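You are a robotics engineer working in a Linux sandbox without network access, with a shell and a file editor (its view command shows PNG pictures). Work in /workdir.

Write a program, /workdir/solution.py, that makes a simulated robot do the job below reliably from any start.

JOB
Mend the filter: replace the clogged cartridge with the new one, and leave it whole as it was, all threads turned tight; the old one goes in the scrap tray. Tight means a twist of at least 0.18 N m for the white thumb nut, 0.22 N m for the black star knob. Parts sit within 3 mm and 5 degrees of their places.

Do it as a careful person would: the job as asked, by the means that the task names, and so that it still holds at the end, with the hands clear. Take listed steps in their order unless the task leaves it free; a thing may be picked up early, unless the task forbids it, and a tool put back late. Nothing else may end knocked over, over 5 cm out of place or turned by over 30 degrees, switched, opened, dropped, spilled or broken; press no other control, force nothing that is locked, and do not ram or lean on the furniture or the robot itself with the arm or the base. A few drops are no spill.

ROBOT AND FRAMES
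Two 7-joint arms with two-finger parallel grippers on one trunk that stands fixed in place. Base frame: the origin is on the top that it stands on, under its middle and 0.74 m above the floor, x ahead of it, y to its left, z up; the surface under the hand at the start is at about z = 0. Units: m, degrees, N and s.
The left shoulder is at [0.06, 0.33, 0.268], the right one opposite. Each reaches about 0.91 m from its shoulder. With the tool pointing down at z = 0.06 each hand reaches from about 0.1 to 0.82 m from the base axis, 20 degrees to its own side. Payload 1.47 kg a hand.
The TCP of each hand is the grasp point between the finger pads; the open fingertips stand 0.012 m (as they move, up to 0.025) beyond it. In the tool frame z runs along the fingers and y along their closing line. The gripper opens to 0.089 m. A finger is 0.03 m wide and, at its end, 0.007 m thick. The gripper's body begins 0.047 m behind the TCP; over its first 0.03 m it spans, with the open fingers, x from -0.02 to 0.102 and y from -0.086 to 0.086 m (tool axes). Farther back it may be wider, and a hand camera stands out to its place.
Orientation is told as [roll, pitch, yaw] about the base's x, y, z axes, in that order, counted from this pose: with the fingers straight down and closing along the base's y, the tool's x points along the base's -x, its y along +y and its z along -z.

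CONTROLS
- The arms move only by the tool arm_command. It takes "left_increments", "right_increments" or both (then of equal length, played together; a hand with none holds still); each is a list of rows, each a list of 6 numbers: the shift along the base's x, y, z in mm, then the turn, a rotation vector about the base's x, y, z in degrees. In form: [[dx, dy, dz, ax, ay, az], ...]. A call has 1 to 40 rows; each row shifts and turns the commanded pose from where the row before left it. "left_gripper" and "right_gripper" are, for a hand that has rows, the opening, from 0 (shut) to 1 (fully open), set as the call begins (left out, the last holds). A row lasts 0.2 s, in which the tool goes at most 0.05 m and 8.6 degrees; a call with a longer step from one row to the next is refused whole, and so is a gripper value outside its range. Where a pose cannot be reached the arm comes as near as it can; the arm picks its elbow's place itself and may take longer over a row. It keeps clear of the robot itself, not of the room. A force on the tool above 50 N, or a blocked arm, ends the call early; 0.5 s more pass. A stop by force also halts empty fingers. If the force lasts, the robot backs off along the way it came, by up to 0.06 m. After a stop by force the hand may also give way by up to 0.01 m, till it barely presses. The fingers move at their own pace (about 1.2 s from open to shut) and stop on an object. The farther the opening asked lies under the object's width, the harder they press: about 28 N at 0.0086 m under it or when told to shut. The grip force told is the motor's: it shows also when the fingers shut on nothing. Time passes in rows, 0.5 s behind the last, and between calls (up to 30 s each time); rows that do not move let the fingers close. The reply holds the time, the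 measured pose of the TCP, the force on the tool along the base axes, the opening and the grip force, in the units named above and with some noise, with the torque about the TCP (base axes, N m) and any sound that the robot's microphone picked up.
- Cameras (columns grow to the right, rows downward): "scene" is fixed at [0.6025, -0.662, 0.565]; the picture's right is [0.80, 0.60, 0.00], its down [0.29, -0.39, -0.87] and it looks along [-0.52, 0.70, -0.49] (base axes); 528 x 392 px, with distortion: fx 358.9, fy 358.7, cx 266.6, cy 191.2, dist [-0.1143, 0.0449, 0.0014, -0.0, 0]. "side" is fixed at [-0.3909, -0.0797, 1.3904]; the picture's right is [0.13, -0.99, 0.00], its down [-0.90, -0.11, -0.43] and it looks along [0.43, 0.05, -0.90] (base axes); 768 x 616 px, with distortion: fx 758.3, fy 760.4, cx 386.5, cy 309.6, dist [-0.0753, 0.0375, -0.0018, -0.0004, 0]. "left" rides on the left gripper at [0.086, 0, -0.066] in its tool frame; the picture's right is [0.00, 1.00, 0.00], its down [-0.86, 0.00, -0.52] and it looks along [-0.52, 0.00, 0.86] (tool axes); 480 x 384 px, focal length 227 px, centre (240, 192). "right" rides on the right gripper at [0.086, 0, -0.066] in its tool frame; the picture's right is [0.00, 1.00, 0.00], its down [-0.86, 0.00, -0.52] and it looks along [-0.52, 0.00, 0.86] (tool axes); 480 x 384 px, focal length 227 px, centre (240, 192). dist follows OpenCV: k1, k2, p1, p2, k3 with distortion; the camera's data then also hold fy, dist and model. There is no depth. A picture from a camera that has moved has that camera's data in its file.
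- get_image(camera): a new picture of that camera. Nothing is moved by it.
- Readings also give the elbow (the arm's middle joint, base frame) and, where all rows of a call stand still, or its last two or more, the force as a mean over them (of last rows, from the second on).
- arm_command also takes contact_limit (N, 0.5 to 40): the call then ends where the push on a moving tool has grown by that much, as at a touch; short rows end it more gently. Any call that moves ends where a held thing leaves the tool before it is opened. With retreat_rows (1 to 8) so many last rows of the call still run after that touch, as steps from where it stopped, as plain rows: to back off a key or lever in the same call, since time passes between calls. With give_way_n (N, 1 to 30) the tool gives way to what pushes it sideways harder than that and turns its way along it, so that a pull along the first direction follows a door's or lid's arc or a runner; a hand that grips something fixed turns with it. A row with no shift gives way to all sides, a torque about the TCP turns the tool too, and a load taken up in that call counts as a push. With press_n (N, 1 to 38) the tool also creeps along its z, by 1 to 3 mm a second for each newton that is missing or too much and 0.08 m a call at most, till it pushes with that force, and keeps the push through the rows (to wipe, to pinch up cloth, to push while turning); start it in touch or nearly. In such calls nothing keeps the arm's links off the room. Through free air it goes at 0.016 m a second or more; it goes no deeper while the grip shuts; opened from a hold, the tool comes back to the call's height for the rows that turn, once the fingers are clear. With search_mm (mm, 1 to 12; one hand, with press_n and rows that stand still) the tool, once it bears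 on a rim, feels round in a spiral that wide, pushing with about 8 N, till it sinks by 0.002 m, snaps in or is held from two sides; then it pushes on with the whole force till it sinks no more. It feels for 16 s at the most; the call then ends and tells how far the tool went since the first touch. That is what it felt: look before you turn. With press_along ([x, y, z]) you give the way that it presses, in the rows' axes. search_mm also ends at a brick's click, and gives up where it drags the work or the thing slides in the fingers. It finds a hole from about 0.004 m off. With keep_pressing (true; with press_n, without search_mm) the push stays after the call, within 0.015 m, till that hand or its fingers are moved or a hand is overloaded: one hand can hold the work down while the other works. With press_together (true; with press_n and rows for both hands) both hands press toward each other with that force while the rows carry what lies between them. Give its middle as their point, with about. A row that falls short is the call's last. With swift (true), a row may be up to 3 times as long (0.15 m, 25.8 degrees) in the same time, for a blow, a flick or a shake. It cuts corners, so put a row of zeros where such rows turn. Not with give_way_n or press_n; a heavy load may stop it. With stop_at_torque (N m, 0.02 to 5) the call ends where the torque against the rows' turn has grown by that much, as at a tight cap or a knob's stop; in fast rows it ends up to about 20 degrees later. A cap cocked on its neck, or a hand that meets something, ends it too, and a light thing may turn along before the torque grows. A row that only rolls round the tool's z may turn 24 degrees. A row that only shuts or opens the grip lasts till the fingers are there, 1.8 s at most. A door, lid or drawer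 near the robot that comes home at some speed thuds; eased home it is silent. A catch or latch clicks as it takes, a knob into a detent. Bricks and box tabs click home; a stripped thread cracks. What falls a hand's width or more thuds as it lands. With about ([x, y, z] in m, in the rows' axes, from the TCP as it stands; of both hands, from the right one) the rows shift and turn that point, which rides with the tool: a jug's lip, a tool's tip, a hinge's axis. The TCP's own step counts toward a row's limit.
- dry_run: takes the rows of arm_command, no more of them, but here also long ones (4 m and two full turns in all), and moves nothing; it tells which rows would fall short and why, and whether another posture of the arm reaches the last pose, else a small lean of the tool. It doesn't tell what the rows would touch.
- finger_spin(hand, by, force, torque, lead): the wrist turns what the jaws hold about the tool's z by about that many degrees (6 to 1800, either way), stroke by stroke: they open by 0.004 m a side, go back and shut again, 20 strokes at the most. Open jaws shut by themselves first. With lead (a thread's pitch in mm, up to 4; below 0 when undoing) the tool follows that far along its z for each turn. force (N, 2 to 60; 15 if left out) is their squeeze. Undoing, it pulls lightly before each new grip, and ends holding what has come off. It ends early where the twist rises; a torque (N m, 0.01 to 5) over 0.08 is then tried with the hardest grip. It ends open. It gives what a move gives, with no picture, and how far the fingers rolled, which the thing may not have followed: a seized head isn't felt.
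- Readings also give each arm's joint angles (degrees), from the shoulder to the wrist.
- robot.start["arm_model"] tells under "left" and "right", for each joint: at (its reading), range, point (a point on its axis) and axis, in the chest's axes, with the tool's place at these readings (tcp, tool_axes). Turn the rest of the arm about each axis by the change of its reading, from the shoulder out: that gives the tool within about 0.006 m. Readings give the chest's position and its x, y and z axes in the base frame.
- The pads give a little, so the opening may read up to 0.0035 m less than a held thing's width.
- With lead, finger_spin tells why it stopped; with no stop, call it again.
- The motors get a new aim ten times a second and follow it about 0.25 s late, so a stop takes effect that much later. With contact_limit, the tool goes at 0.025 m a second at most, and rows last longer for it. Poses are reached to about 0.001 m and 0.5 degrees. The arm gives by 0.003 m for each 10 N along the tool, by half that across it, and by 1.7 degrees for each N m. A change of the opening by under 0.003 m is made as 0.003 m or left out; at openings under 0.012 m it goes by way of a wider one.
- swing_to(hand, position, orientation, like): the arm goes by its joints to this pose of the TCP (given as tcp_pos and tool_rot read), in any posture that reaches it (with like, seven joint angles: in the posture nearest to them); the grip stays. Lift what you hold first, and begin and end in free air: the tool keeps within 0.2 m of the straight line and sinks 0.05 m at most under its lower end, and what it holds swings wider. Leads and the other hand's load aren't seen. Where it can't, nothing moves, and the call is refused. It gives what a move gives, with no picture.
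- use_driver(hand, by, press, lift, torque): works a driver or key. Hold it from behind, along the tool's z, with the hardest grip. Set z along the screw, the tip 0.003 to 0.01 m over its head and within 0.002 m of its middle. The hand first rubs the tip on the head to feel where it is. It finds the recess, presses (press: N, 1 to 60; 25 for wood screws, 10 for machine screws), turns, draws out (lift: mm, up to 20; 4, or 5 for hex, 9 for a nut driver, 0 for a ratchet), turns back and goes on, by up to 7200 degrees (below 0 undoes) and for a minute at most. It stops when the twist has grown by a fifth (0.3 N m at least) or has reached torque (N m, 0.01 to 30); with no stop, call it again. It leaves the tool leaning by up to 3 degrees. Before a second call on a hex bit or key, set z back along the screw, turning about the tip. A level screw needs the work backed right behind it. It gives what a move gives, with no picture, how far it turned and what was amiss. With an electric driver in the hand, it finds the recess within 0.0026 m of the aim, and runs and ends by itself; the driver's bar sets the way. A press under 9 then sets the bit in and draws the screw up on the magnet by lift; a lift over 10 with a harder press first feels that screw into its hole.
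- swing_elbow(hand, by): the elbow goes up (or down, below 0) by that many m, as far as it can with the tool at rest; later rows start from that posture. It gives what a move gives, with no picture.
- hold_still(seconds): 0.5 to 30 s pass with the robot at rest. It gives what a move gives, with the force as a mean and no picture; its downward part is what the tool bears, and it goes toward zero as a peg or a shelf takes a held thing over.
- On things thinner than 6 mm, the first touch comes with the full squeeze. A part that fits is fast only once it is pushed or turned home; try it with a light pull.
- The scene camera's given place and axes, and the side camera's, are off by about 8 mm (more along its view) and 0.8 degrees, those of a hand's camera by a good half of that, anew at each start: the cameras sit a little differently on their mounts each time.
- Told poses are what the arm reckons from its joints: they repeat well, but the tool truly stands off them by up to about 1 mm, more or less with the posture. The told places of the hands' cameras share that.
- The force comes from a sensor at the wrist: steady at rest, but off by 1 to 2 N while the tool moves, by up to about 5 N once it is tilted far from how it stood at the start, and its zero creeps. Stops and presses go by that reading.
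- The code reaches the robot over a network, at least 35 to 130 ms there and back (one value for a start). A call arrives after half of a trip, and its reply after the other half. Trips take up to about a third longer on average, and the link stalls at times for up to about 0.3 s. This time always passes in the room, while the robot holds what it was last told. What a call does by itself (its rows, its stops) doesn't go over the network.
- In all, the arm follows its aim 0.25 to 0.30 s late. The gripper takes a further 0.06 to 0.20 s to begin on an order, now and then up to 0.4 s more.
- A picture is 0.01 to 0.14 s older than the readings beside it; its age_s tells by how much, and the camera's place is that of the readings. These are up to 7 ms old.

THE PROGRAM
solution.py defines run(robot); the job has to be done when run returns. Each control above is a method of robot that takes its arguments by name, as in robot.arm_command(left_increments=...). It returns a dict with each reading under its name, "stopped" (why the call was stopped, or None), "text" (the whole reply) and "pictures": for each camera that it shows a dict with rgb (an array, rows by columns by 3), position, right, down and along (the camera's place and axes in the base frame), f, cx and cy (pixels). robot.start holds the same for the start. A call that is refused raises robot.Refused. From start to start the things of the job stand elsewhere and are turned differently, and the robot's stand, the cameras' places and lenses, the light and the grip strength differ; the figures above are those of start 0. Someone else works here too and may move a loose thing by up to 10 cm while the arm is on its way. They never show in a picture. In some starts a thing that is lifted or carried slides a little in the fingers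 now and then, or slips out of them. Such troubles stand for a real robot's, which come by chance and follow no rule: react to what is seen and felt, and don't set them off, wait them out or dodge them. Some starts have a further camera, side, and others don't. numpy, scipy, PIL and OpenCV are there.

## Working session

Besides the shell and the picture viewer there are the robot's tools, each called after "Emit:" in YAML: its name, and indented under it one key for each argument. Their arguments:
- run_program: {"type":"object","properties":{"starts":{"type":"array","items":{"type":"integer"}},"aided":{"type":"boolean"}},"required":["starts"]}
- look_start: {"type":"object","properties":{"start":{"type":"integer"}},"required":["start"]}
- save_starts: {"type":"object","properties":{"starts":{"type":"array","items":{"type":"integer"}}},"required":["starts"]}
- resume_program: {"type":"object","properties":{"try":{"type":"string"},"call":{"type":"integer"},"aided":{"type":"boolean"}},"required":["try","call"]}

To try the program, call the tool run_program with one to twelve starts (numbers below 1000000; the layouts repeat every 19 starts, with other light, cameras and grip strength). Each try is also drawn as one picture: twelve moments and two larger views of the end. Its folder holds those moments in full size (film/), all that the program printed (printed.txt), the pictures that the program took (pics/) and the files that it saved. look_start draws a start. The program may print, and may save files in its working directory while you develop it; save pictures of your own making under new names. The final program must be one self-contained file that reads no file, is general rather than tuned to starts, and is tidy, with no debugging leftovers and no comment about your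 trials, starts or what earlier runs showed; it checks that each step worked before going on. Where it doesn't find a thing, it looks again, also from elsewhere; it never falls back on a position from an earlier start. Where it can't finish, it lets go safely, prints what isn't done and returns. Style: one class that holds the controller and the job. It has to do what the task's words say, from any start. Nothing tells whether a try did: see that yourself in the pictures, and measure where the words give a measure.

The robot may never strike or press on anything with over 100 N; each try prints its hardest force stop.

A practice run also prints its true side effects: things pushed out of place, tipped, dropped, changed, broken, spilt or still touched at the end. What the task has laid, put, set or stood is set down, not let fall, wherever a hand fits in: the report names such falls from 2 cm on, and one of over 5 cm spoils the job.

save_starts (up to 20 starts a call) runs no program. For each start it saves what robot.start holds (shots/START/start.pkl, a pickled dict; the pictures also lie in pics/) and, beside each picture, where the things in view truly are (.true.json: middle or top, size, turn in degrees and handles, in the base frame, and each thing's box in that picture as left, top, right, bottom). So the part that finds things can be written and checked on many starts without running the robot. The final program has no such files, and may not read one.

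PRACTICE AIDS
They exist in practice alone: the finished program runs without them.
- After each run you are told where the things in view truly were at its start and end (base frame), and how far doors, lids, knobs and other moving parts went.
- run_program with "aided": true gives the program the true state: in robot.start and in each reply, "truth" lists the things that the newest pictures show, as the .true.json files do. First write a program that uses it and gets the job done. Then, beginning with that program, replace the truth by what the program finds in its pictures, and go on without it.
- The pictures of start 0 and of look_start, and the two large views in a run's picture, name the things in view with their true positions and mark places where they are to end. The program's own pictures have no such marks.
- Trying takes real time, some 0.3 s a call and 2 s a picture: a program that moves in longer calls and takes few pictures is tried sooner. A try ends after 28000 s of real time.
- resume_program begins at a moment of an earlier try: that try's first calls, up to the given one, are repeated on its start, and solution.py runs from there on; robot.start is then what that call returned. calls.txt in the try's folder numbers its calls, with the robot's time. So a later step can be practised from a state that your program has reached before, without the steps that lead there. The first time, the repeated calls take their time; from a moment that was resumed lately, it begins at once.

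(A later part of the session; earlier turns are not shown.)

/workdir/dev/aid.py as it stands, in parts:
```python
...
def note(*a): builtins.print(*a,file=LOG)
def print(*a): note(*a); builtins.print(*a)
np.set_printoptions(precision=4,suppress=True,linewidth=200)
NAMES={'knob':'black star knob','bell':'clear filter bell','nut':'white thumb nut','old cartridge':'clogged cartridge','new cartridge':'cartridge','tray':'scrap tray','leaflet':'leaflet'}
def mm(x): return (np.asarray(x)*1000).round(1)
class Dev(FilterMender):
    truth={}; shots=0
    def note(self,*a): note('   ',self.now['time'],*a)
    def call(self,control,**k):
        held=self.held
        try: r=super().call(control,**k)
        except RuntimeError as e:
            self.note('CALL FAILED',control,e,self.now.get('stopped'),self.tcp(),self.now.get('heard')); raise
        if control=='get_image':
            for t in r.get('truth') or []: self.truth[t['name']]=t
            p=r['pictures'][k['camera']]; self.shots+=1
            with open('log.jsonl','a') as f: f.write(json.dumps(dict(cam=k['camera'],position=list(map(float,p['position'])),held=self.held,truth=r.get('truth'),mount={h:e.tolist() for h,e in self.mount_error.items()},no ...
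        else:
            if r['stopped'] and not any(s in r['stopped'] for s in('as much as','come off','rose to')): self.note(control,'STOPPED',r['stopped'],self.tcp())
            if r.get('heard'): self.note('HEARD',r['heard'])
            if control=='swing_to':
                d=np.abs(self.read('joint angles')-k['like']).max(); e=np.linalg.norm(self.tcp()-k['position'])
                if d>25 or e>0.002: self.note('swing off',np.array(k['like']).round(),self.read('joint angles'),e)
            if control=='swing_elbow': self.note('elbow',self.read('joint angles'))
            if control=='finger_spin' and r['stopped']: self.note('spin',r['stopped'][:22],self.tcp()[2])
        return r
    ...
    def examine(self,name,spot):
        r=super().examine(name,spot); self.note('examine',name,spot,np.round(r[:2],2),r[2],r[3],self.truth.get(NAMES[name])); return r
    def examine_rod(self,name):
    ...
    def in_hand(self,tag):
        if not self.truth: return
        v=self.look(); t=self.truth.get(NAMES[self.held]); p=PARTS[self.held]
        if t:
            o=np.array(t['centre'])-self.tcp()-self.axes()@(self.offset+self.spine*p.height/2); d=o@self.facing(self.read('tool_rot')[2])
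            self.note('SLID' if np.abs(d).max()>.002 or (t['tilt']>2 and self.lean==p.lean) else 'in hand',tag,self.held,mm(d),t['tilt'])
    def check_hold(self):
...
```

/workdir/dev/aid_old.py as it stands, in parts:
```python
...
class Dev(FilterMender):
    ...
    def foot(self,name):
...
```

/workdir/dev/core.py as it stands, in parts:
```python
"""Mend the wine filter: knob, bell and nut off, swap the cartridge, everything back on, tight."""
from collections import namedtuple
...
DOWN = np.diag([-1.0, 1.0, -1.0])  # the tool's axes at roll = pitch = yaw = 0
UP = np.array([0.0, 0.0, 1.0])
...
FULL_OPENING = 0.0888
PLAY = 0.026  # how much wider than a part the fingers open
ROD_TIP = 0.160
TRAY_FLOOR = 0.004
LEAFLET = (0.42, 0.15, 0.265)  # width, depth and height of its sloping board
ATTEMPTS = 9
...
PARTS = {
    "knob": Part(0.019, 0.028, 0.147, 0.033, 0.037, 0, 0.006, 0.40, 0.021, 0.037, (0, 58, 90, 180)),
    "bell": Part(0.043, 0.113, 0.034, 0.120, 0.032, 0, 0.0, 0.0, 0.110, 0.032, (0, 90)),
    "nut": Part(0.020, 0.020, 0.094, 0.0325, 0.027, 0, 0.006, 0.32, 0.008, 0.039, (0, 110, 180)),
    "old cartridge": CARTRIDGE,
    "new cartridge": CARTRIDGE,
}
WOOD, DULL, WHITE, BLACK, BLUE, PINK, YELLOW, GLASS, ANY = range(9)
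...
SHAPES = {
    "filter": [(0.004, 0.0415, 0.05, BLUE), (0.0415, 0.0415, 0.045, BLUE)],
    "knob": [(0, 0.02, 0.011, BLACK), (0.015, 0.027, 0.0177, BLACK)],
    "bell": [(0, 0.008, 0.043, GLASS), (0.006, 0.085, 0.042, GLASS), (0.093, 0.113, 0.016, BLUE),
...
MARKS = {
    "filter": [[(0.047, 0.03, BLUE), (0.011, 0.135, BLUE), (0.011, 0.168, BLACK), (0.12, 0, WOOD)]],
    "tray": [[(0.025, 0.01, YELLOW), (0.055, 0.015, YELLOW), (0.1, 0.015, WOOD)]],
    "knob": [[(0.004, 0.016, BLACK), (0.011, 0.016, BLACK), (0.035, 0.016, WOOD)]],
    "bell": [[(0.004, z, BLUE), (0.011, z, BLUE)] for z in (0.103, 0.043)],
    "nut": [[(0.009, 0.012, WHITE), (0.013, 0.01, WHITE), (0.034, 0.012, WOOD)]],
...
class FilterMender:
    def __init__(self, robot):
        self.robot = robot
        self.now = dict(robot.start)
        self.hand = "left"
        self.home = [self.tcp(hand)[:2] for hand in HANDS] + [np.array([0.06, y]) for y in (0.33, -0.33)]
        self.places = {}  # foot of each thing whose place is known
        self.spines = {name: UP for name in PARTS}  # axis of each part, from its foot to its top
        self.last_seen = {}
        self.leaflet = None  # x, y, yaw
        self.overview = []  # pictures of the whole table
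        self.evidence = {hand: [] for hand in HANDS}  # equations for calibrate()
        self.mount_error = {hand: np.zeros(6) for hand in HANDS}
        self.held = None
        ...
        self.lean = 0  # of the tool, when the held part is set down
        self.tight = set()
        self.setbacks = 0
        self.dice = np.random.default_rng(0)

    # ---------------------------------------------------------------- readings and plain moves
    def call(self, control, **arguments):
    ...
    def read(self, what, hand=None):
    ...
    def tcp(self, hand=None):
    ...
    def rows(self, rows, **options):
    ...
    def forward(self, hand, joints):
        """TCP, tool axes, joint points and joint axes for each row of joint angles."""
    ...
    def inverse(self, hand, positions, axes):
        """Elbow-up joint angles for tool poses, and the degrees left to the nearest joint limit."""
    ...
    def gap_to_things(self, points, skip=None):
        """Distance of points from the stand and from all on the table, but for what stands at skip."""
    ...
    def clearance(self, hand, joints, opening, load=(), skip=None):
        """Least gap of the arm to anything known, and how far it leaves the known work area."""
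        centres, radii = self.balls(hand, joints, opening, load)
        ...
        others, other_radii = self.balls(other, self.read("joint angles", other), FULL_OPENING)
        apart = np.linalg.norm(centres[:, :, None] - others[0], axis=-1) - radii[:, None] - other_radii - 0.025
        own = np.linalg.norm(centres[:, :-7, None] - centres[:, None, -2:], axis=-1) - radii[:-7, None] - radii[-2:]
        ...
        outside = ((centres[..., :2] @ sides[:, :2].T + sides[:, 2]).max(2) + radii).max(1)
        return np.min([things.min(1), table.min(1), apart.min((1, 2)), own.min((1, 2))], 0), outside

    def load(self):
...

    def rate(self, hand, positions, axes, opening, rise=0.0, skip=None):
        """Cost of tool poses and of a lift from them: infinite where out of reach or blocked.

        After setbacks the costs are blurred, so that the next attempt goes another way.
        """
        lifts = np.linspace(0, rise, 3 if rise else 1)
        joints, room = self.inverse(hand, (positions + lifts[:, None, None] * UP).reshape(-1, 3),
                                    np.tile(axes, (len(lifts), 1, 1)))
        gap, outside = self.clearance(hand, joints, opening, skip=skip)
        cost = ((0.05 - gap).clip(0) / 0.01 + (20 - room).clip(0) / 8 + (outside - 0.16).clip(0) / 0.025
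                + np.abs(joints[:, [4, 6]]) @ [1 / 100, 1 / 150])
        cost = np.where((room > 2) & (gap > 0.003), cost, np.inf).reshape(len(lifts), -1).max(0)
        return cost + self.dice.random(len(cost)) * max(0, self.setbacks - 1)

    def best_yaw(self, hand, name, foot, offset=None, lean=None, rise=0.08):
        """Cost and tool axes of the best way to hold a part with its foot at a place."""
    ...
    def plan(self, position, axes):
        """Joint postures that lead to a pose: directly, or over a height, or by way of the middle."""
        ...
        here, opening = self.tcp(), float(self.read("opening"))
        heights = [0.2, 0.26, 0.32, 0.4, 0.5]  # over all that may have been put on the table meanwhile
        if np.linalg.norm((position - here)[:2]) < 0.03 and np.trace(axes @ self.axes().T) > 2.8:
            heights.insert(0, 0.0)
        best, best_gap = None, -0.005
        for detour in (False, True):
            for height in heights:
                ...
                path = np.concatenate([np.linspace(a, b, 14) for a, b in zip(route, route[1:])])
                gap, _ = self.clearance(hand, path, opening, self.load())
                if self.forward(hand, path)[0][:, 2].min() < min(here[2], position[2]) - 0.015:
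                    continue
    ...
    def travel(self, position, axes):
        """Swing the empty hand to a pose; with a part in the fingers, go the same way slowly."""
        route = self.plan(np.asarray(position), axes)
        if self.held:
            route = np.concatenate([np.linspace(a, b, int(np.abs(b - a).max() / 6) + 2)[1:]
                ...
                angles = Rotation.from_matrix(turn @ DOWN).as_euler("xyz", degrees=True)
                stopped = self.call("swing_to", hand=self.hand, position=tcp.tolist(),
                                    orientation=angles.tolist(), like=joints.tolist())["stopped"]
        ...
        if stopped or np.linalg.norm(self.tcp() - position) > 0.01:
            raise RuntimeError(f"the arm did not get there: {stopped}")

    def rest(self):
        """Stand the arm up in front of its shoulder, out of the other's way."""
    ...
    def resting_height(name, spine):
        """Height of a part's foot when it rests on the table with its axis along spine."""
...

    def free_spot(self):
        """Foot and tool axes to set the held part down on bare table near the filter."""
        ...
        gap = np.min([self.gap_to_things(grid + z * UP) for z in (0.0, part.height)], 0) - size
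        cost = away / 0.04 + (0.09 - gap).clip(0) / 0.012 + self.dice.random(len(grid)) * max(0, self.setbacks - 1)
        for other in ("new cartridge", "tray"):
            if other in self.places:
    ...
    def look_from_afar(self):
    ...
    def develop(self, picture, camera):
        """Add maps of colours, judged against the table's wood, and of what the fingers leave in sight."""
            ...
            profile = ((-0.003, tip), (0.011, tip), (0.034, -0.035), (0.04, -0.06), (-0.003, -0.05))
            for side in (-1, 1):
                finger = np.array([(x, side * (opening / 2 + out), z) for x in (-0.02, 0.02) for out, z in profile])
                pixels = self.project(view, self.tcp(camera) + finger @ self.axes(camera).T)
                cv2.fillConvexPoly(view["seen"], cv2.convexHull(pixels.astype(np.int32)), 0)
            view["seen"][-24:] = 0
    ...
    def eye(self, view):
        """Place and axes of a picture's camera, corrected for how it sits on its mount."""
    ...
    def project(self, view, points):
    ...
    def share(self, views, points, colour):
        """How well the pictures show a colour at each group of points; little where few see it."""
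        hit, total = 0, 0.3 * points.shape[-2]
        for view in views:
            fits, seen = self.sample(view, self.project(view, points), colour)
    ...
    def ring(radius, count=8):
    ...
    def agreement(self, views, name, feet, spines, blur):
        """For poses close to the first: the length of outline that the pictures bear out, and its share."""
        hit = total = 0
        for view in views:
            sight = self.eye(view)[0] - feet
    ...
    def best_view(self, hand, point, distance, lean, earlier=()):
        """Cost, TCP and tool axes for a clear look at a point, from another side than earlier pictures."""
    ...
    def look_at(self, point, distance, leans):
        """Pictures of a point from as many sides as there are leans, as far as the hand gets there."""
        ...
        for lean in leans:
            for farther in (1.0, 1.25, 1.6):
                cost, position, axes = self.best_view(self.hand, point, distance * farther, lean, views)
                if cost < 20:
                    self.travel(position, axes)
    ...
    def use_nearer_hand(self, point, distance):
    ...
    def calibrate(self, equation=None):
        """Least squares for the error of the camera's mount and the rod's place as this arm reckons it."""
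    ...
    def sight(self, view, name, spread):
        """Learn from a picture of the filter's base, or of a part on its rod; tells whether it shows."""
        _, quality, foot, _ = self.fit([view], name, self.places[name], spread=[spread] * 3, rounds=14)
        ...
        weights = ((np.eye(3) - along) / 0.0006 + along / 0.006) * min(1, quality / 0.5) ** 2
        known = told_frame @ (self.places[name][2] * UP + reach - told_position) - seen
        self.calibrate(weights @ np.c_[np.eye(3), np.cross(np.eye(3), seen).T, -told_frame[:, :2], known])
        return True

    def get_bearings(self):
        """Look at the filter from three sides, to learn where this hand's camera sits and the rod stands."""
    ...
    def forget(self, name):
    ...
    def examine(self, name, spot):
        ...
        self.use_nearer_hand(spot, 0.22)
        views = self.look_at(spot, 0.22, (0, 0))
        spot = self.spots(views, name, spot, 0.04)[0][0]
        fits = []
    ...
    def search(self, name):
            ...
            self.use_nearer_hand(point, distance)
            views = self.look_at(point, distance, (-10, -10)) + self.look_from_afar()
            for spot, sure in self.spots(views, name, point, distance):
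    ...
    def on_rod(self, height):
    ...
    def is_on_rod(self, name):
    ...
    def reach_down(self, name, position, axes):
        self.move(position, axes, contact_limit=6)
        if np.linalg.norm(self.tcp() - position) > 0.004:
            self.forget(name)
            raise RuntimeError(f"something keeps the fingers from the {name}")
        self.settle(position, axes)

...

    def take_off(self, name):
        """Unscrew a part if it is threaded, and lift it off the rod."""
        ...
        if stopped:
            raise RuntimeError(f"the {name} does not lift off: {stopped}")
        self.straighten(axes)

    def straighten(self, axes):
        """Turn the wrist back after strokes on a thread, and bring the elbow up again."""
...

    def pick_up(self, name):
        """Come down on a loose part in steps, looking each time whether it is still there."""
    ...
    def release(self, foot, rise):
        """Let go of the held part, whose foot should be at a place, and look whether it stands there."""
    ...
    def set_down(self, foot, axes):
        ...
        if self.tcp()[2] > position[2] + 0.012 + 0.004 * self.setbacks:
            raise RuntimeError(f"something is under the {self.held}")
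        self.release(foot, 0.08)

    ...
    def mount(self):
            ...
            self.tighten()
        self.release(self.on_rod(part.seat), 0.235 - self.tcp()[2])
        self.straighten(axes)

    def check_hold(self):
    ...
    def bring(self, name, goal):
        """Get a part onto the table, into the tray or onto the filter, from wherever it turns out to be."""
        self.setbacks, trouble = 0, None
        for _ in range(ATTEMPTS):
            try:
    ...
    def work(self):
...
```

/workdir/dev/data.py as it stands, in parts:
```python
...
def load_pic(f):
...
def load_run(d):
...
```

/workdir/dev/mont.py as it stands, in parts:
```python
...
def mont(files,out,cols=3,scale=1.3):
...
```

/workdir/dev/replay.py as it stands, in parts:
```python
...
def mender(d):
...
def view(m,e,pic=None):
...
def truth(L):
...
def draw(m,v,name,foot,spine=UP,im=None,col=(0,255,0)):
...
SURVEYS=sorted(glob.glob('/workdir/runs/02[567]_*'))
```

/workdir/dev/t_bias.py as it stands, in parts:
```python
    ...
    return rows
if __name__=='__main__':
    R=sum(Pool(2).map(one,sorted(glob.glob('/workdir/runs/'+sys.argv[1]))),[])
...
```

View /workdir/v/a.png

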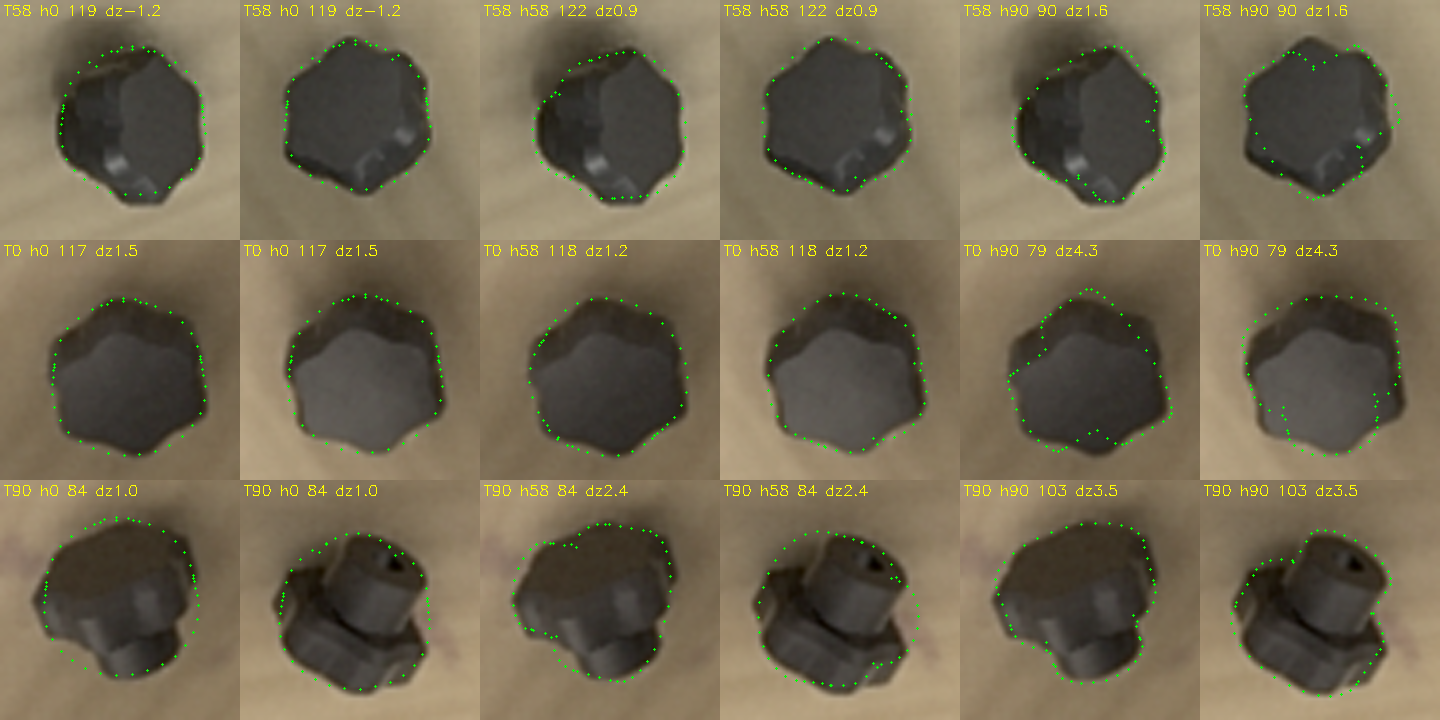

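```bash
cd /workdir/dev; cat > t1.py <<'E'
from replay import *
np.set_printoptions(precision=3)
for d,t0 in (('028_start9',300),('028_start3',600)):
    d='/workdir/runs/'+d; L=load_run(d); m=mender(d); last=None
    for e in L:
        n=e['now']
        if n['time']>t0 and n['time']!=last:
            last=n['time']; print(n['time'],n['left_tcp_pos'],n['left_tool_rot'],n['left_joint angles'],n['left_elbow'])
    print(n['right_tcp_pos'],n['right_joint angles'],n['right_elbow'])
E
python3 t1.py
```

```text
309.7 [0.2468, -0.0778, 0.308] [0.0, 0.1, 109.8] [63.2, -6.1, 2.1, 110.5, 0.3, 75.5, -5.0] [0.0678, 0.31, 0.565]
321.2 [0.0978, -0.1605, 0.265] [0.1, -0.3, -140.0] [68.1, 2.9, 17.9, 107.6, -0.8, 69.3, 126.2] [0.0689, 0.264, 0.5581]
328.1 [0.0978, -0.1605, 0.265] [0.1, -0.3, -140.0] [68.1, 2.9, 17.9, 107.6, -0.8, 69.3, 126.2] [0.0689, 0.264, 0.5581]
333.8 [0.0978, -0.1605, 0.265] [0.1, -0.3, -140.0] [68.1, 2.9, 17.9, 107.6, -0.8, 69.3, 126.2] [0.0689, 0.264, 0.5581]
353.4 [0.097, -0.1562, 0.2964] [0.1, 0.2, -60.2] [77.5, 1.8, 8.3, 103.6, -0.3, 74.8, -154.3] [0.0662, 0.2689, 0.5592]
374.1 [0.097, -0.1562, 0.2964] [0.1, 0.2, -60.2] [77.5, 1.8, 8.3, 103.6, -0.3, 74.8, -154.3] [0.0662, 0.2689, 0.5592]
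379.0 [0.097, -0.1562, 0.2964] [0.1, 0.2, -60.2] [77.5, 1.8, 8.3, 103.6, -0.3, 74.8, -154.3] [0.0662, 0.2689, 0.5592]
[0.2904, -0.3101, 0.6204] [6.6, -14.6, -0.9, 57.9, -0.5, 136.8, -84.8] [0.0372, -0.3329, 0.5649]
606.4 [0.1883, -0.3243, 0.1313] [0.0, -33.1, 180.0] [67.5, 60.2, 1.7, 44.4, 29.1, 88.8, 64.3] [0.166, 0.0699, 0.3679]
609.0 [0.1849, -0.3168, 0.0907] [0.0, -33.2, 180.0] [67.7, 58.7, 1.7, 53.5, 29.5, 82.1, 60.8] [0.1639, 0.072, 0.3751]
616.0 [0.1845, -0.3166, 0.101] [0.0, -33.1, -180.0] [67.4, 58.0, 2.3, 53.2, 28.9, 82.9, 61.6] [0.1639, 0.0739, 0.3791]
618.1 [0.1847, -0.3168, 0.1211] [0.0, -33.2, 180.0] [67.2, 57.0, 2.5, 51.8, 28.7, 85.1, 62.7] [0.1641, 0.0761, 0.3829]
[0.2896, -0.3099, 0.6199] [9.8, -15.1, -2.7, 58.4, -1.1, 136.4, -83.7] [0.0349, -0.3371, 0.5649]
```

View /workdir/runs/028_start9/film.png

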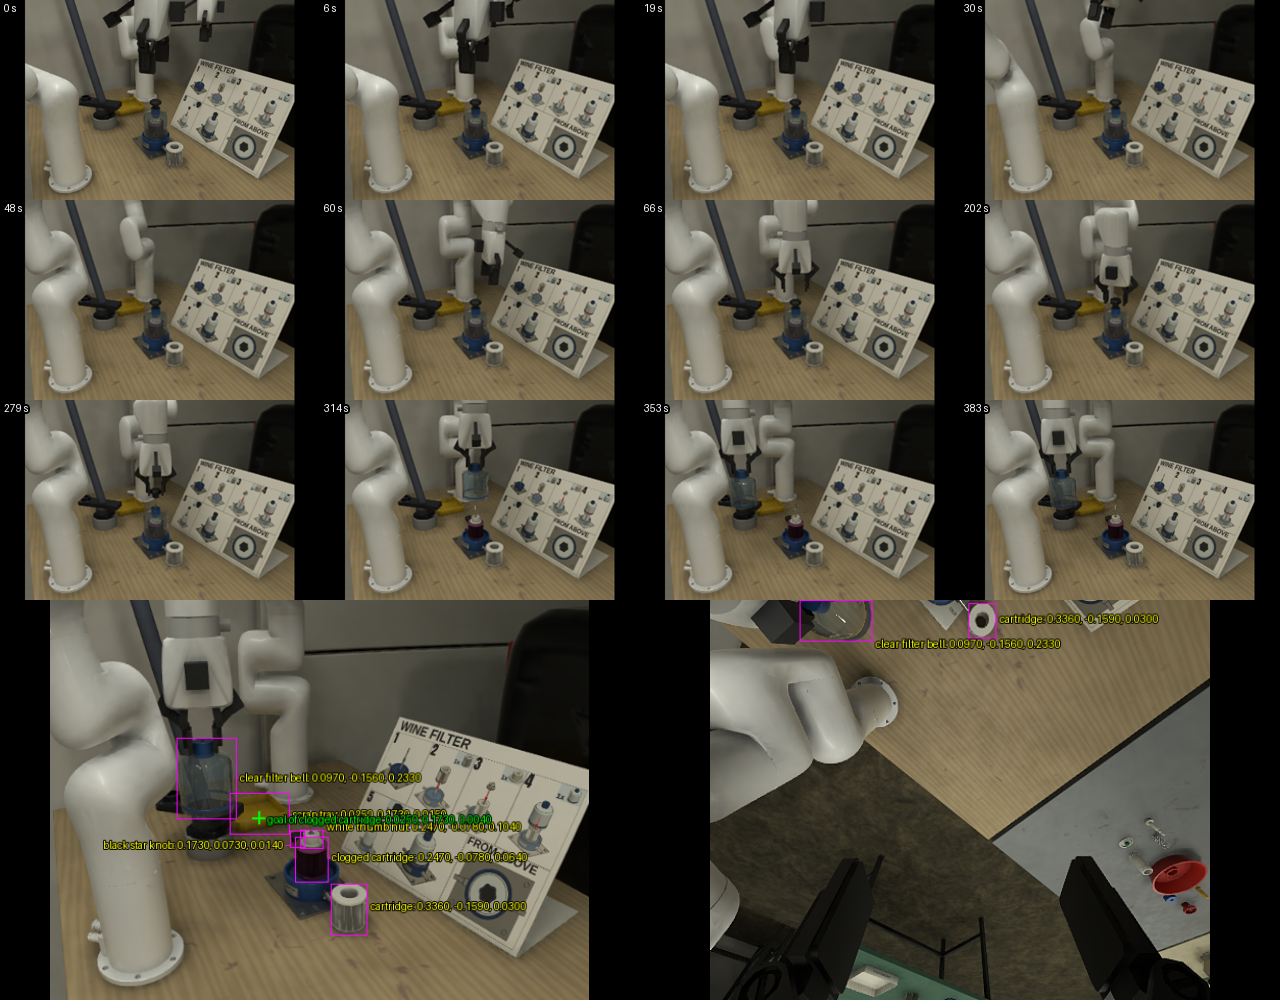

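```bash
cd /workdir/dev; grep spots ../runs/028_start1/notes.txt | tail -2; cat > t1.py <<'E'
from replay import *
from mont import mont
d='/workdir/runs/028_start1'; L=load_run(d); m=mender(d)
es=[e for e in L if e['now']['time']>630][:4]; ims=[]
m.mount_error={h:np.array(x) for h,x in es[-1]['mount'].items()}
vs=[view(m,e) for e in es]; P=np.array([0.236,0.127,0])
for v in vs:
    print(v['camera'],[round(float(m.share([v],(P+m.ring(r)+z*UP)[None],c)[0]),2) for r,z,c in MARKS['nut'][0]])
    c=v['colours']; im=draw(m,v,'nut',P); im[v['seen']==0]//=2
    ims+=[im,(np.dstack([c[...,DULL],c[...,WOOD],c[...,WHITE]])*255).astype(np.uint8)]
mont(ims,'../v/a.png',4,0.8)
E
python3 t1.py
```

```text
    569.7 spots tray [([247.0, 289.0, 10.0], 0.83), ([270.0, 315.0, 10.0], 0.71)] [0.24, 0.305, 0.015]
    643.0 spots nut [([171.0, 37.0, 12.0], 0.77), ([489.0, 8.0, 12.0], 0.75)] [0.236, 0.127, 0.01]
right [0.77, 0.77, 0.77]
right [0.7, 0.76, 0.77]
scene [0.0, 0.01, 0.7]
side [0.77, 0.77, 0.0]
```

View /workdir/v/a.png

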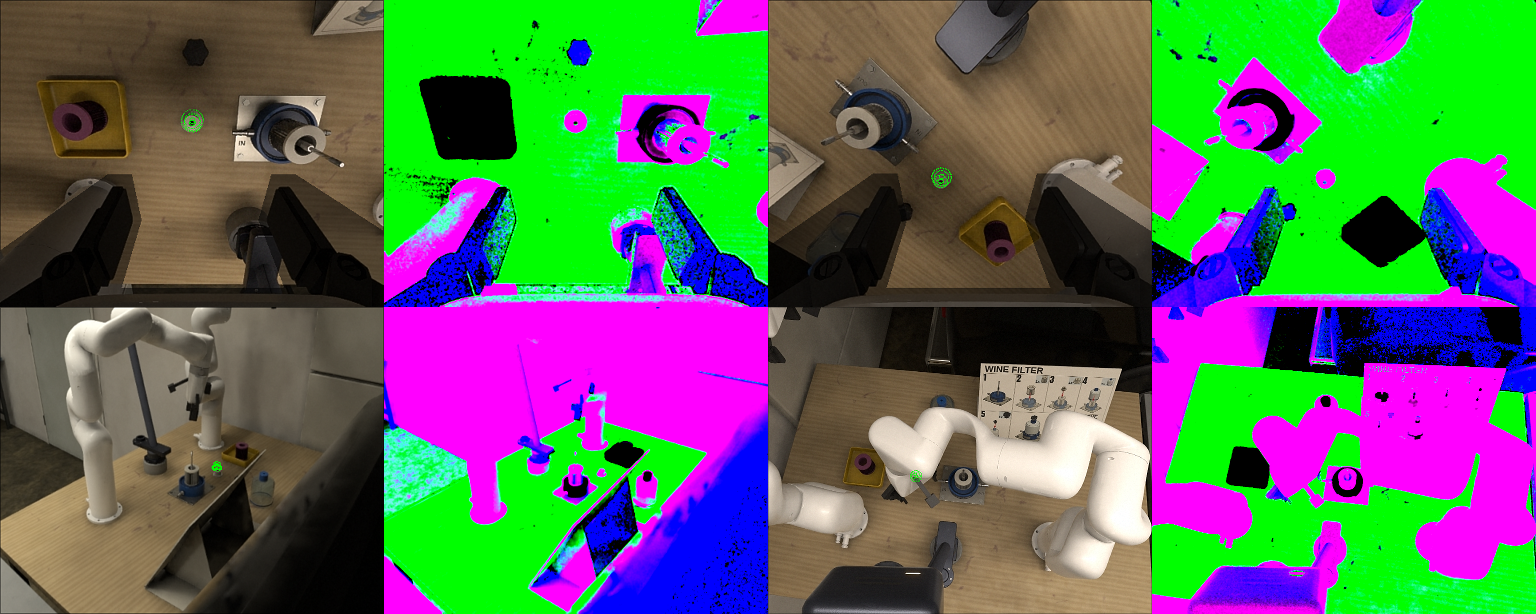

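```bash
cd /workdir; python3 - <<'E'
s=open('dev/core.py').read()
def rep(a,b,n=1):
    global s
    assert s.count(a)==n,(a,s.count(a)); s=s.replace(a,b)
# model heights
rep('"filter": [(0.004, 0.0415, 0.05, BLUE), (0.0415, 0.0415, 0.045, BLUE)]','"filter": [(0.0045, 0.0422, 0.05, BLUE), (0.0422, 0.0422, 0.045, BLUE)]')
rep('(0.015, 0.027, 0.0177, BLACK)','(0.0146, 0.0266, 0.0177, BLACK)')
# clearance
rep('''        """Least gap of the arm to anything known, and how far it leaves the known work area."""''','''        """Least gap of the arm to things and to the robot itself, and how far it leaves the work area."""''')
rep("- radii[:, None] - other_radii - 0.025","- radii[:, None] - other_radii - 0.035")
rep("        return np.min([things.min(1), table.min(1), apart.min((1, 2)), own.min((1, 2))], 0), outside",
    "        return np.minimum(things.min(1), table.min(1)), np.minimum(apart.min((1, 2)), own.min((1, 2))), outside")
a=s.index("    def rate(self"); b=s.index("    def best_yaw(")
s=s[:a]+'''    def rate(self, hand, positions, axes, opening, rise=0.0, skip=None):
        """Cost of tool poses and of a lift from them: infinite where out of reach or blocked."""
        lifts = np.linspace(0, np.maximum(rise, TRAVEL_HEIGHT - positions[:, 2]), 3)
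        joints, room = self.inverse(hand, (positions + lifts[..., None] * UP).reshape(-1, 3), np.tile(axes, (3, 1, 1)))
        gap, apart, outside = self.clearance(hand, joints, opening, skip=skip)
        cost = ((0.05 - gap).clip(0) / 0.01 + ((0.06 - apart).clip(0) / 0.02) ** 2 + (20 - room).clip(0) / 8
                + (outside - 0.16).clip(0) / 0.025 + np.abs(joints[:, [4, 6]]) @ [1 / 100, 1 / 150])
        cost = np.where((room > 2) & (gap > 0.003) & (apart > 0.003), cost, np.inf).reshape(3, -1).max(0)
        for failed_hand, position, failed_axes in self.failures:
            near = np.linalg.norm((positions - position)[:, :2], axis=1) < 0.06
            cost += (failed_hand == hand) * near * (2 + 6 * (axes[:, :, 0] @ failed_axes[:, 0]).clip(0) ** 4)
        return cost

'''+s[b:]
rep("ROD_TIP = 0.160\n","ROD_TIP = 0.160\nTRAVEL_HEIGHT = 0.2  # over all loose things, wherever they may have been put meanwhile\n")
rep("        heights = [0.2, 0.26, 0.32, 0.4, 0.5]  # over all that may have been put on the table meanwhile\n","        heights = [TRAVEL_HEIGHT, 0.26, 0.32, 0.4, 0.5, 0.0]\n")
rep("                gap, _ = self.clearance(hand, path, opening, self.load())\n","                gap = np.minimum(*self.clearance(hand, path, opening, self.load())[:2])\n")
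rep("        best, best_gap = None, -0.005\n","        best, best_gap = None, -0.005 * (1 + self.setbacks)\n")
rep("        self.setbacks = 0\n        self.dice","        self.setbacks = 0\n        self.failures = []  # hand, TCP and tool axes of poses that were tried in vain\n        self.dice")
rep('''        route = self.plan(np.asarray(position), axes)
''','''        self.failures.append((self.hand, position, axes))
        route = self.plan(np.asarray(position), axes)
''')
rep('''            raise RuntimeError(f"the arm did not get there: {stopped}")
''','''            raise RuntimeError(f"the arm did not get there: {stopped}")
        self.failures.pop()
''')
rep("        cost = away / 0.04 + (0.09 - gap).clip(0) / 0.012 + self.dice.random(len(grid)) * max(0, self.setbacks - 1)\n","        cost = away / 0.05 + (0.09 - gap).clip(0) / 0.012\n")
rep("        self.setbacks, trouble = 0, None\n","        self.setbacks, self.failures, trouble = 0, [], None\n")
rep('''        if np.linalg.norm(self.tcp() - position) > 0.004:
            self.forget(name)
''','''        if np.linalg.norm(self.tcp() - position) > 0.004:
            self.failures.append((self.hand, position, axes))
            self.forget(name)
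''')
rep('''            raise RuntimeError(f"something is under the {self.held}")
''','''            self.failures.append((self.hand, position, axes))
            raise RuntimeError(f"something is under the {self.held}")
''')
# straighten
a=s.index("    def straighten("); b=s.index("    def pick_up(")
s=s[:a]+'''    def straighten(self):
        """Turn the wrist back after strokes on a thread, and bring the elbow up again."""
        joints = self.read("joint angles")
        roll = -joints[6] * self.forward(self.hand, joints)[3][0, 6]
        self.rows([[0, 0, 0, *(roll / 24).tolist()]] * 24)
        self.call("swing_elbow", hand=self.hand, by=0.2)

'''+s[b:]
rep('''            raise RuntimeError(f"the {name} does not lift off: {stopped}")
        self.straighten(axes)''','''            raise RuntimeError(f"the {name} does not lift off: {stopped}")
        if part.catch:
            self.straighten()''')
rep('''        self.release(self.on_rod(part.seat), 0.235 - self.tcp()[2])
        self.straighten(axes)''','''        self.release(self.on_rod(part.seat), 0.235 - self.tcp()[2])
        if part.catch:
            self.straighten()''')
# looking
rep('''            for farther in (1.0, 1.25, 1.6):
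                cost, position, axes = self.best_view(self.hand, point, distance * farther, lean, views)
''','''            for farther, steeper in ((1.0, 0), (1.25, 10), (1.6, 25)):
                cost, position, axes = self.best_view(self.hand, point, distance * farther,
                                                      max(lean - steeper, min(lean, 0)), views)
''')
rep("views = self.look_at(point, distance, (-10, -10)) + self.look_from_afar()","views = self.look_at(point, distance, (-10, -10))")
rep('''        views = self.look_at(spot, 0.22, (0, 0))
''','''        views = self.look_at(spot, 0.22, (0, 25, 25))
''')
rep('''            for side in (-1, 1):
                finger = np.array([(x, side * (opening / 2 + out), z) for x in (-0.02, 0.02) for out, z in profile])
                pixels = self.project(view, self.tcp(camera) + finger @ self.axes(camera).T)
''','''            bodies = [np.array([(x, side * (opening / 2 + out), z) for x in (-0.02, 0.02) for out, z in profile])
                      for side in (-1, 1)]
            if self.held:
                part = PARTS[self.held]
                rim = self.offset + self.ring(part.radius + 0.004) @ self.axes(camera)
                bodies.append(np.vstack([rim, rim + self.spine * part.height]))
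            for body in bodies:
                pixels = self.project(view, self.tcp(camera) + body @ self.axes(camera).T)
''')
rep('''        hit, total = 0, 0.3 * points.shape[-2]
''','''        hit, total = np.zeros(len(points)), 0.3 * points.shape[-2]
''')
rep("        hit = total = 0\n","        hit, total = np.zeros(len(feet)), 0\n")
rep('''        """Learn from a picture of the filter's base, or of a part on its rod; tells whether it shows."""''','''        """Learn from a picture of the filter's base or of a part at a known place; tells whether it shows."""''')
rep('''        known = told_frame @ (self.places[name][2] * UP + reach - told_position) - seen
        self.calibrate(weights @ np.c_[np.eye(3), np.cross(np.eye(3), seen).T, -told_frame[:, :2], known])
''','''        on_rod = self.is_on_rod(name)
        known = told_frame @ (self.places[name] * (UP if on_rod else 1) + reach - told_position) - seen
        self.calibrate(weights @ np.c_[np.eye(3), np.cross(np.eye(3), seen).T, -told_frame[:, :2] * on_rod, known])
''')
open('dev/core.py','w').write(s)
E
grep -n "def release" -A18 dev/core.py
```

```text
892:    def release(self, foot, rise):
893-        """Let go of the held part, whose foot should be at a place, and look whether it stands there."""
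894-        name, self.held = self.held, None
895-        self.set_opening(PARTS[name].span + PLAY)
896-        self.places[name], self.spines[name] = foot, UP
897-        upright = (self.axes() @ self.spine)[2] > 0.99 and self.lean == PARTS[name].lean
898-        self.move(self.tcp() + rise * UP)
899-        if not upright:
900-            self.forget(name)
901-        elif name not in self.tight:
902-            self.locate(name, [self.look()], 0.009)
903-
904-    def set_down(self, foot, axes):
905-        position = foot - axes @ self.offset
906-        self.travel(position + 0.045 * UP, axes)
907-        self.move(position - 0.008 * UP, axes, contact_limit=4)
908-        if self.tcp()[2] > position[2] + 0.012 + 0.004 * self.setbacks:
909-            self.failures.append((self.hand, position, axes))
910-            raise RuntimeError(f"something is under the {self.held}")
```

```bash
cd /workdir; python3 - <<'E'
s=open('dev/core.py').read()
def rep(a,b,n=1):
    global s
    assert s.count(a)==n,(a,s.count(a)); s=s.replace(a,b)
rep('''            self.locate(name, [self.look()], 0.009)
''','''            view = self.look()
            self.locate(name, [view], 0.009)
            if np.linalg.norm(self.places[name] - foot) < 0.003 and not self.is_on_rod(name):
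                self.places[name] = foot
                self.sight(view, name, 0.002)
''')
open('dev/core.py','w').write(s)
s=open('dev/aid.py').read()
s=s.replace("""            for t in r.get('truth') or []: self.truth[t['name']]=t
""","""            for t in r.get('truth') or []:
                o=self.truth.get(t['name'])
                if o and 'centre' in t and t['name'] not in self.handled and np.linalg.norm(np.subtract(t['centre'],o['centre']))>.004: self.note('MOVED',t['name'],o['centre'],t['centre'],t['tilt'],'tcp',self.tcp())
                if t['name']!=NAMES.get(self.held): self.handled.discard(t['name'])
                self.truth[t['name']]=t
""")
s=s.replace("truth={}; shots=0","truth={}; shots=0; handled=set()\n    def grip(self,name,width): self.handled.add(NAMES[name]); super().grip(name,width)\n    def release(self,*a): self.handled.add(NAMES[self.held]); super().release(*a)")
s=s.replace("np.abs(d).max()>.002 or","np.abs(d).max()>.003 or")
s=s.replace("r[2],r[3],self.truth.get(NAMES[name]))","r[2],r[3].round(2),'tilt',round(np.degrees(np.arccos(r[3][2].clip(-1,1)))),[self.truth.get(NAMES[name],{}).get(k) for k in('centre','tilt')])")
s=s.replace("        except RuntimeError as e:\n            self.note('CALL FAILED',control,e,self.now.get('stopped'),","        except RuntimeError as e:\n            self.note('CALL FAILED',control,e,")
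open('dev/aid.py','w').write(s)
E
cat > dev/plan_test.py <<'E'
from replay import *
from multiprocessing import Pool
np.set_printoptions(precision=2)
class Sim(core.FilterMender):
    def setup(s,d,seed,mode):
        L=load_run(d); s.T=truth(L); s.rng=np.random.default_rng(seed); s.mode=mode; s.log=[]; s.real={}; s.gaps=[1,1]
        s.overview=[core.FilterMender.develop(s,load_pic(e['file']),e['cam']) for e in L if e['now']['time']<40 and not s.now.update(e['now'])]
        s.now.update(L[-1]['now']); s.hand=L[-1]['cam']; s.done=False
    def survey(s):
        T=s.T; t=T.get('leaflet')
        if t: y=np.radians(t['yaw']); s.leaflet=np.r_[np.array(t['centre'][:2])+0.02*np.array([np.sin(y),-np.cos(y)]),t['yaw']]
        else: s.leaflet=np.array([-.2,-.05,128])
        for n,k in (('filter','black star knob'),('tray','scrap tray'),('new cartridge','cartridge')): s.places[n]=np.r_[T[k]['centre'][:2],0]
        s.places.update({n:s.on_rod(p.seat) for n,p in PARTS.items() if n!='new cartridge'}); s.get_bearings()
    def put(s,p,a):
        j,room=s.inverse(s.hand,p,a)
        if room[0]<-5: s.log.append('UNREACH'); return
        s.now.update({s.hand+'_tcp_pos':np.array(p),s.hand+'_tool_rot':Rotation.from_matrix(a@DOWN).as_euler('xyz',degrees=True),s.hand+'_joint angles':j[0]})
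        g,ap,_=s.clearance(s.hand,j,float(s.read('opening')),skip=None); s.gaps[1]=min(s.gaps[1],ap[0])
    def follow(s,P,A,**k): s.put(P[-1],A[-1])
    def call(s,c,**k):
        if c=='swing_to':
            p,a=s.forward(s.hand,k['like'])[:2]; s.put(np.array(k['position']),a[0])
        return {'stopped':'come off, rose to the torque'}
    def set_opening(s,o): s.now[s.hand+'_opening']=min(o,FULL_OPENING)
    def grip(s,n,w): s.set_opening(w)
    def look(s,c=None): return {'told':(0,[s.axes()[:,1]])}
    def look_from_afar(s): return []
    def sight(s,*a): s.evidence[s.hand]=[1]; return True
    def calibrate(s,*a): pass
    def straighten(s): pass
    def tighten(s): s.tight.add(s.held)
    def spots(s,v,n,a,r): return [(s.places[n],1)]
    def use(s,h):
        if h!=s.hand: s.log.append(h[0].upper())
        super().use(h)
    def locate(s,n,v,reach):
        if s.mode and reach==.006 and not s.done and s.rng.random()<.4:
            old=s.places[n]; s.forget(n); s.done=True; p=PARTS[n]
            while 1:
                t=np.radians(s.rng.choice(p.tilts[1:])) if s.mode==2 else 0; b=s.rng.uniform(0,7); sp=np.array([np.sin(t)*np.cos(b),np.sin(t)*np.sin(b),np.cos(t)])
                f=old*[1,1,0]+np.r_[s.rng.uniform(-.07,.07,2)*s.mode,s.resting_height(n,sp)]
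                if min(s.gap_to_things(np.array([f,f+sp*p.height])))>p.radius+.003: break
            s.real[n]=f,sp; s.log.append(f'<{n} {f[:2]} {np.degrees(t):.0f}>'); raise RuntimeError('moved')
    def release(s,foot,rise):
        n=s.held; sp=s.axes()@s.spine; s.real[n]=foot,(UP if sp[2]>.9 else sp); super().release(foot,rise)
        if not np.allclose(foot[:2],s.places['filter'][:2]): s.log.append(f'{n[:3]}{foot[:2]}')
    def search(s,n):
        f=s.real[n][0]; s.use_nearer_hand(f,.22); k=len(s.look_at(f,.22,(0,25,25))); s.log.append(f'v{k}'); s.places[n],s.spines[n]=s.real[n]
    def back_off(s):
        import sys
        super().back_off()
def wrap(n):
    base=getattr(Sim,n)
    def f(s,*a):
        try: return base(s,*a)
        except RuntimeError as e:
            if str(e)!='moved': s.log.append(f'!{n}:{str(e)[-22:]}')
            raise
    setattr(Sim,n,f)
for n in ('take_off','pick_up','set_down','mount','free_spot','rest','search'): wrap(n)
def one(a):
    d,seed,mode=a; m=Sim(mender(d).robot); m.setup(d,seed,mode); core.print=lambda x:m.log.append('FAIL '+x[:70])
    t=time.time(); m.work(); return f"{d.split('start')[-1]} {seed} apart {m.gaps[1]:.3f} {time.time()-t:.0f}s "+' '.join(m.log).replace('  ',' ')
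if __name__=='__main__':
    mode=int(sys.argv[1]); seeds=range(int(sys.argv[2]),int(sys.argv[3]))
    for r in Pool(2).imap(one,[(d,k*100+i,mode) for k in seeds for i,d in enumerate(SURVEYS[:19])]):
        if mode==0 or '!' in r or 'UNR' in r or len(sys.argv)>4: print(r[:420])
E
cd dev; OMP_NUM_THREADS=1 python3 plan_test.py 0 0 1
```

```text
1 0 apart 0.052 0s FAIL Stopped: the arm did not get there: come off, rose to the torque. Not !rest:ff, rose to the torque FAIL The arm is not back at rest: the arm did not get there: come off, rose
0 1 apart 0.112 0s FAIL Stopped: the arm did not get there: come off, rose to the torque. Not !rest:ff, rose to the torque FAIL The arm is not back at rest: the arm did not get there: come off, rose
10 2 apart 0.083 0s FAIL Stopped: the arm did not get there: come off, rose to the torque. Not !rest:ff, rose to the torque FAIL The arm is not back at rest: the arm did not get there: come off, rose
2 3 apart 0.112 0s FAIL Stopped: the arm did not get there: come off, rose to the torque. Not !rest:ff, rose to the torque FAIL The arm is not back at rest: the arm did not get there: come off, rose
3 4 apart 0.113 0s FAIL Stopped: the arm did not get there: come off, rose to the torque. Not !rest:ff, rose to the torque FAIL The arm is not back at rest: the arm did not get there: come off, rose
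4 5 apart 0.184 0s FAIL Stopped: the arm did not get there: come off, rose to the torque. Not !rest:ff, rose to the torque FAIL The arm is not back at rest: the arm did not get there: come off, rose
5 6 apart 0.112 0s FAIL Stopped: the arm did not get there: come off, rose to the torque. Not !rest:ff, rose to the torque FAIL The arm is not back at rest: the arm did not get there: come off, rose
6 7 apart 0.112 0s FAIL Stopped: the arm did not get there: come off, rose to the torque. Not !rest:ff, rose to the torque FAIL The arm is not back at rest: the arm did not get there: come off, rose
7 8 apart 0.112 0s FAIL Stopped: the arm did not get there: come off, rose to the torque. Not !rest:ff, rose to the torque FAIL The arm is not back at rest: the arm did not get there: come off, rose
8 9 apart 0.157 0s FAIL Stopped: the arm did not get there: come off, rose to the torque. Not !rest:ff, rose to the torque FAIL The arm is not back at rest: the arm did not get there: come off, rose
9 10 apart 0.083 0s FAIL Stopped: the arm did not get there: come off, rose to the torque. Not !rest:ff, rose to the torque FAIL The arm is not back at rest: the arm did not get there: come off, rose
11 11 apart 0.112 0s FAIL Stopped: the arm did not get there: come off, rose to the torque. Not !rest:ff, rose to the torque FAIL The arm is not back at rest: the arm did not get there: come off, rose
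12 12 apart 0.113 0s FAIL Stopped: the arm did not get there: come off, rose to the torque. Not !rest:ff, rose to the torque FAIL The arm is not back at rest: the arm did not get there: come off, rose
13 13 apart 0.083 0s FAIL Stopped: the arm did not get there: come off, rose to the torque. Not !rest:ff, rose to the torque FAIL The arm is not back at rest: the arm did not get there: come off, rose
14 14 apart 0.164 0s FAIL Stopped: the arm did not get there: come off, rose to the torque. Not !rest:ff, rose to the torque FAIL The arm is not back at rest: the arm did not get there: come off, rose
15 15 apart 0.164 0s FAIL Stopped: the arm did not get there: come off, rose to the torque. Not !rest:ff, rose to the torque FAIL The arm is not back at rest: the arm did not get there: come off, rose
16 16 apart 0.083 0s FAIL Stopped: the arm did not get there: come off, rose to the torque. Not !rest:ff, rose to the torque FAIL The arm is not back at rest: the arm did not get there: come off, rose
17 17 apart 0.156 0s FAIL Stopped: the arm did not get there: come off, rose to the torque. Not !rest:ff, rose to the torque FAIL The arm is not back at rest: the arm did not get there: come off, rose
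18 18 apart 0.112 0s FAIL Stopped: the arm did not get there: come off, rose to the torque. Not !rest:ff, rose to the torque FAIL The arm is not back at rest: the arm did not get there: come off, rose
```

```bash
cd /workdir/dev; sed -i "s/return {'stopped':'come off, rose to the torque'}/return {'stopped':'come off' if c=='finger_spin' else None}/" plan_test.py; OMP_NUM_THREADS=1 python3 plan_test.py 0 0 1 | sed 's/ \]/]/g; s/\[ /[/g; s/0\././g'
```

```text
1 0 apart .047 17s kno[.4 .07] bel[.3 .12] nut[.42 .17] old[.24 .3]
0 1 apart .040 14s kno[.27 -.2] bel[.42 .17] nut[.3 .12] old[.24 .3]
10 2 apart .032 21s kno[.17 .07] bel[.25 .17] nut[.1 -.08] old[.03 .17]
2 3 apart .032 18s kno[.3 .12] bel[.4 .2] nut[.12 .1] old[.24 .3]
3 4 apart .034 9s kno[.42 .02] bel[.42 .17] nut[.32 -.18] old[.24 .3] R
4 5 apart .089 13s kno[.38 -.09] bel[.45 .04] nut[.3 -.16] old[.4 -.32]
5 6 apart .038 21s kno[.32 .12] bel[.4 .2] nut[.22 .12] old[.24 .3]
6 7 apart .077 13s kno[.42 -.] bel[.4 .15] nut[.27 .12] old[.24 .3]
7 8 apart .029 19s kno[.35 .12] bel[.47 .12] nut[.32 -.13] old[.24 .3]
8 9 apart .053 14s kno[.37 .15] bel[.5 .12] nut[.37 .05] old[.24 .35]
9 10 apart .037 19s kno[.17 .07] bel[.22 .17] nut[.32 -.3] old[.03 .17]
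11 11 apart .059 12s kno[.35 .12] bel[.45 .15] nut[.37 .02] old[.24 .3]
12 12 apart .077 8s kno[.42 .02] bel[.42 .17] nut[.3 .12] old[.24 .3]
13 13 apart .039 16s kno[.27 .12] bel[.4 -.15] nut[.17 .07] old[.03 .17]
14 14 apart .052 12s kno[.35 .12] bel[.47 .12] nut[.22 .12] old[.24 .3]
15 15 apart .051 10s kno[.35 .12] bel[.47 .07] nut[.22 .12] old[.24 .3]
16 16 apart .037 19s kno[.17 .07] bel[.3 -.25] nut[.1 -.08] old[.03 .17]
17 17 apart .047 12s kno[.4 .12] bel[.4 .25] nut[.5 .07] old[.24 .35]
18 18 apart .043 9s kno[.42 -.] bel[.4 .15] nut[.5 .07] old[.24 .3]
```

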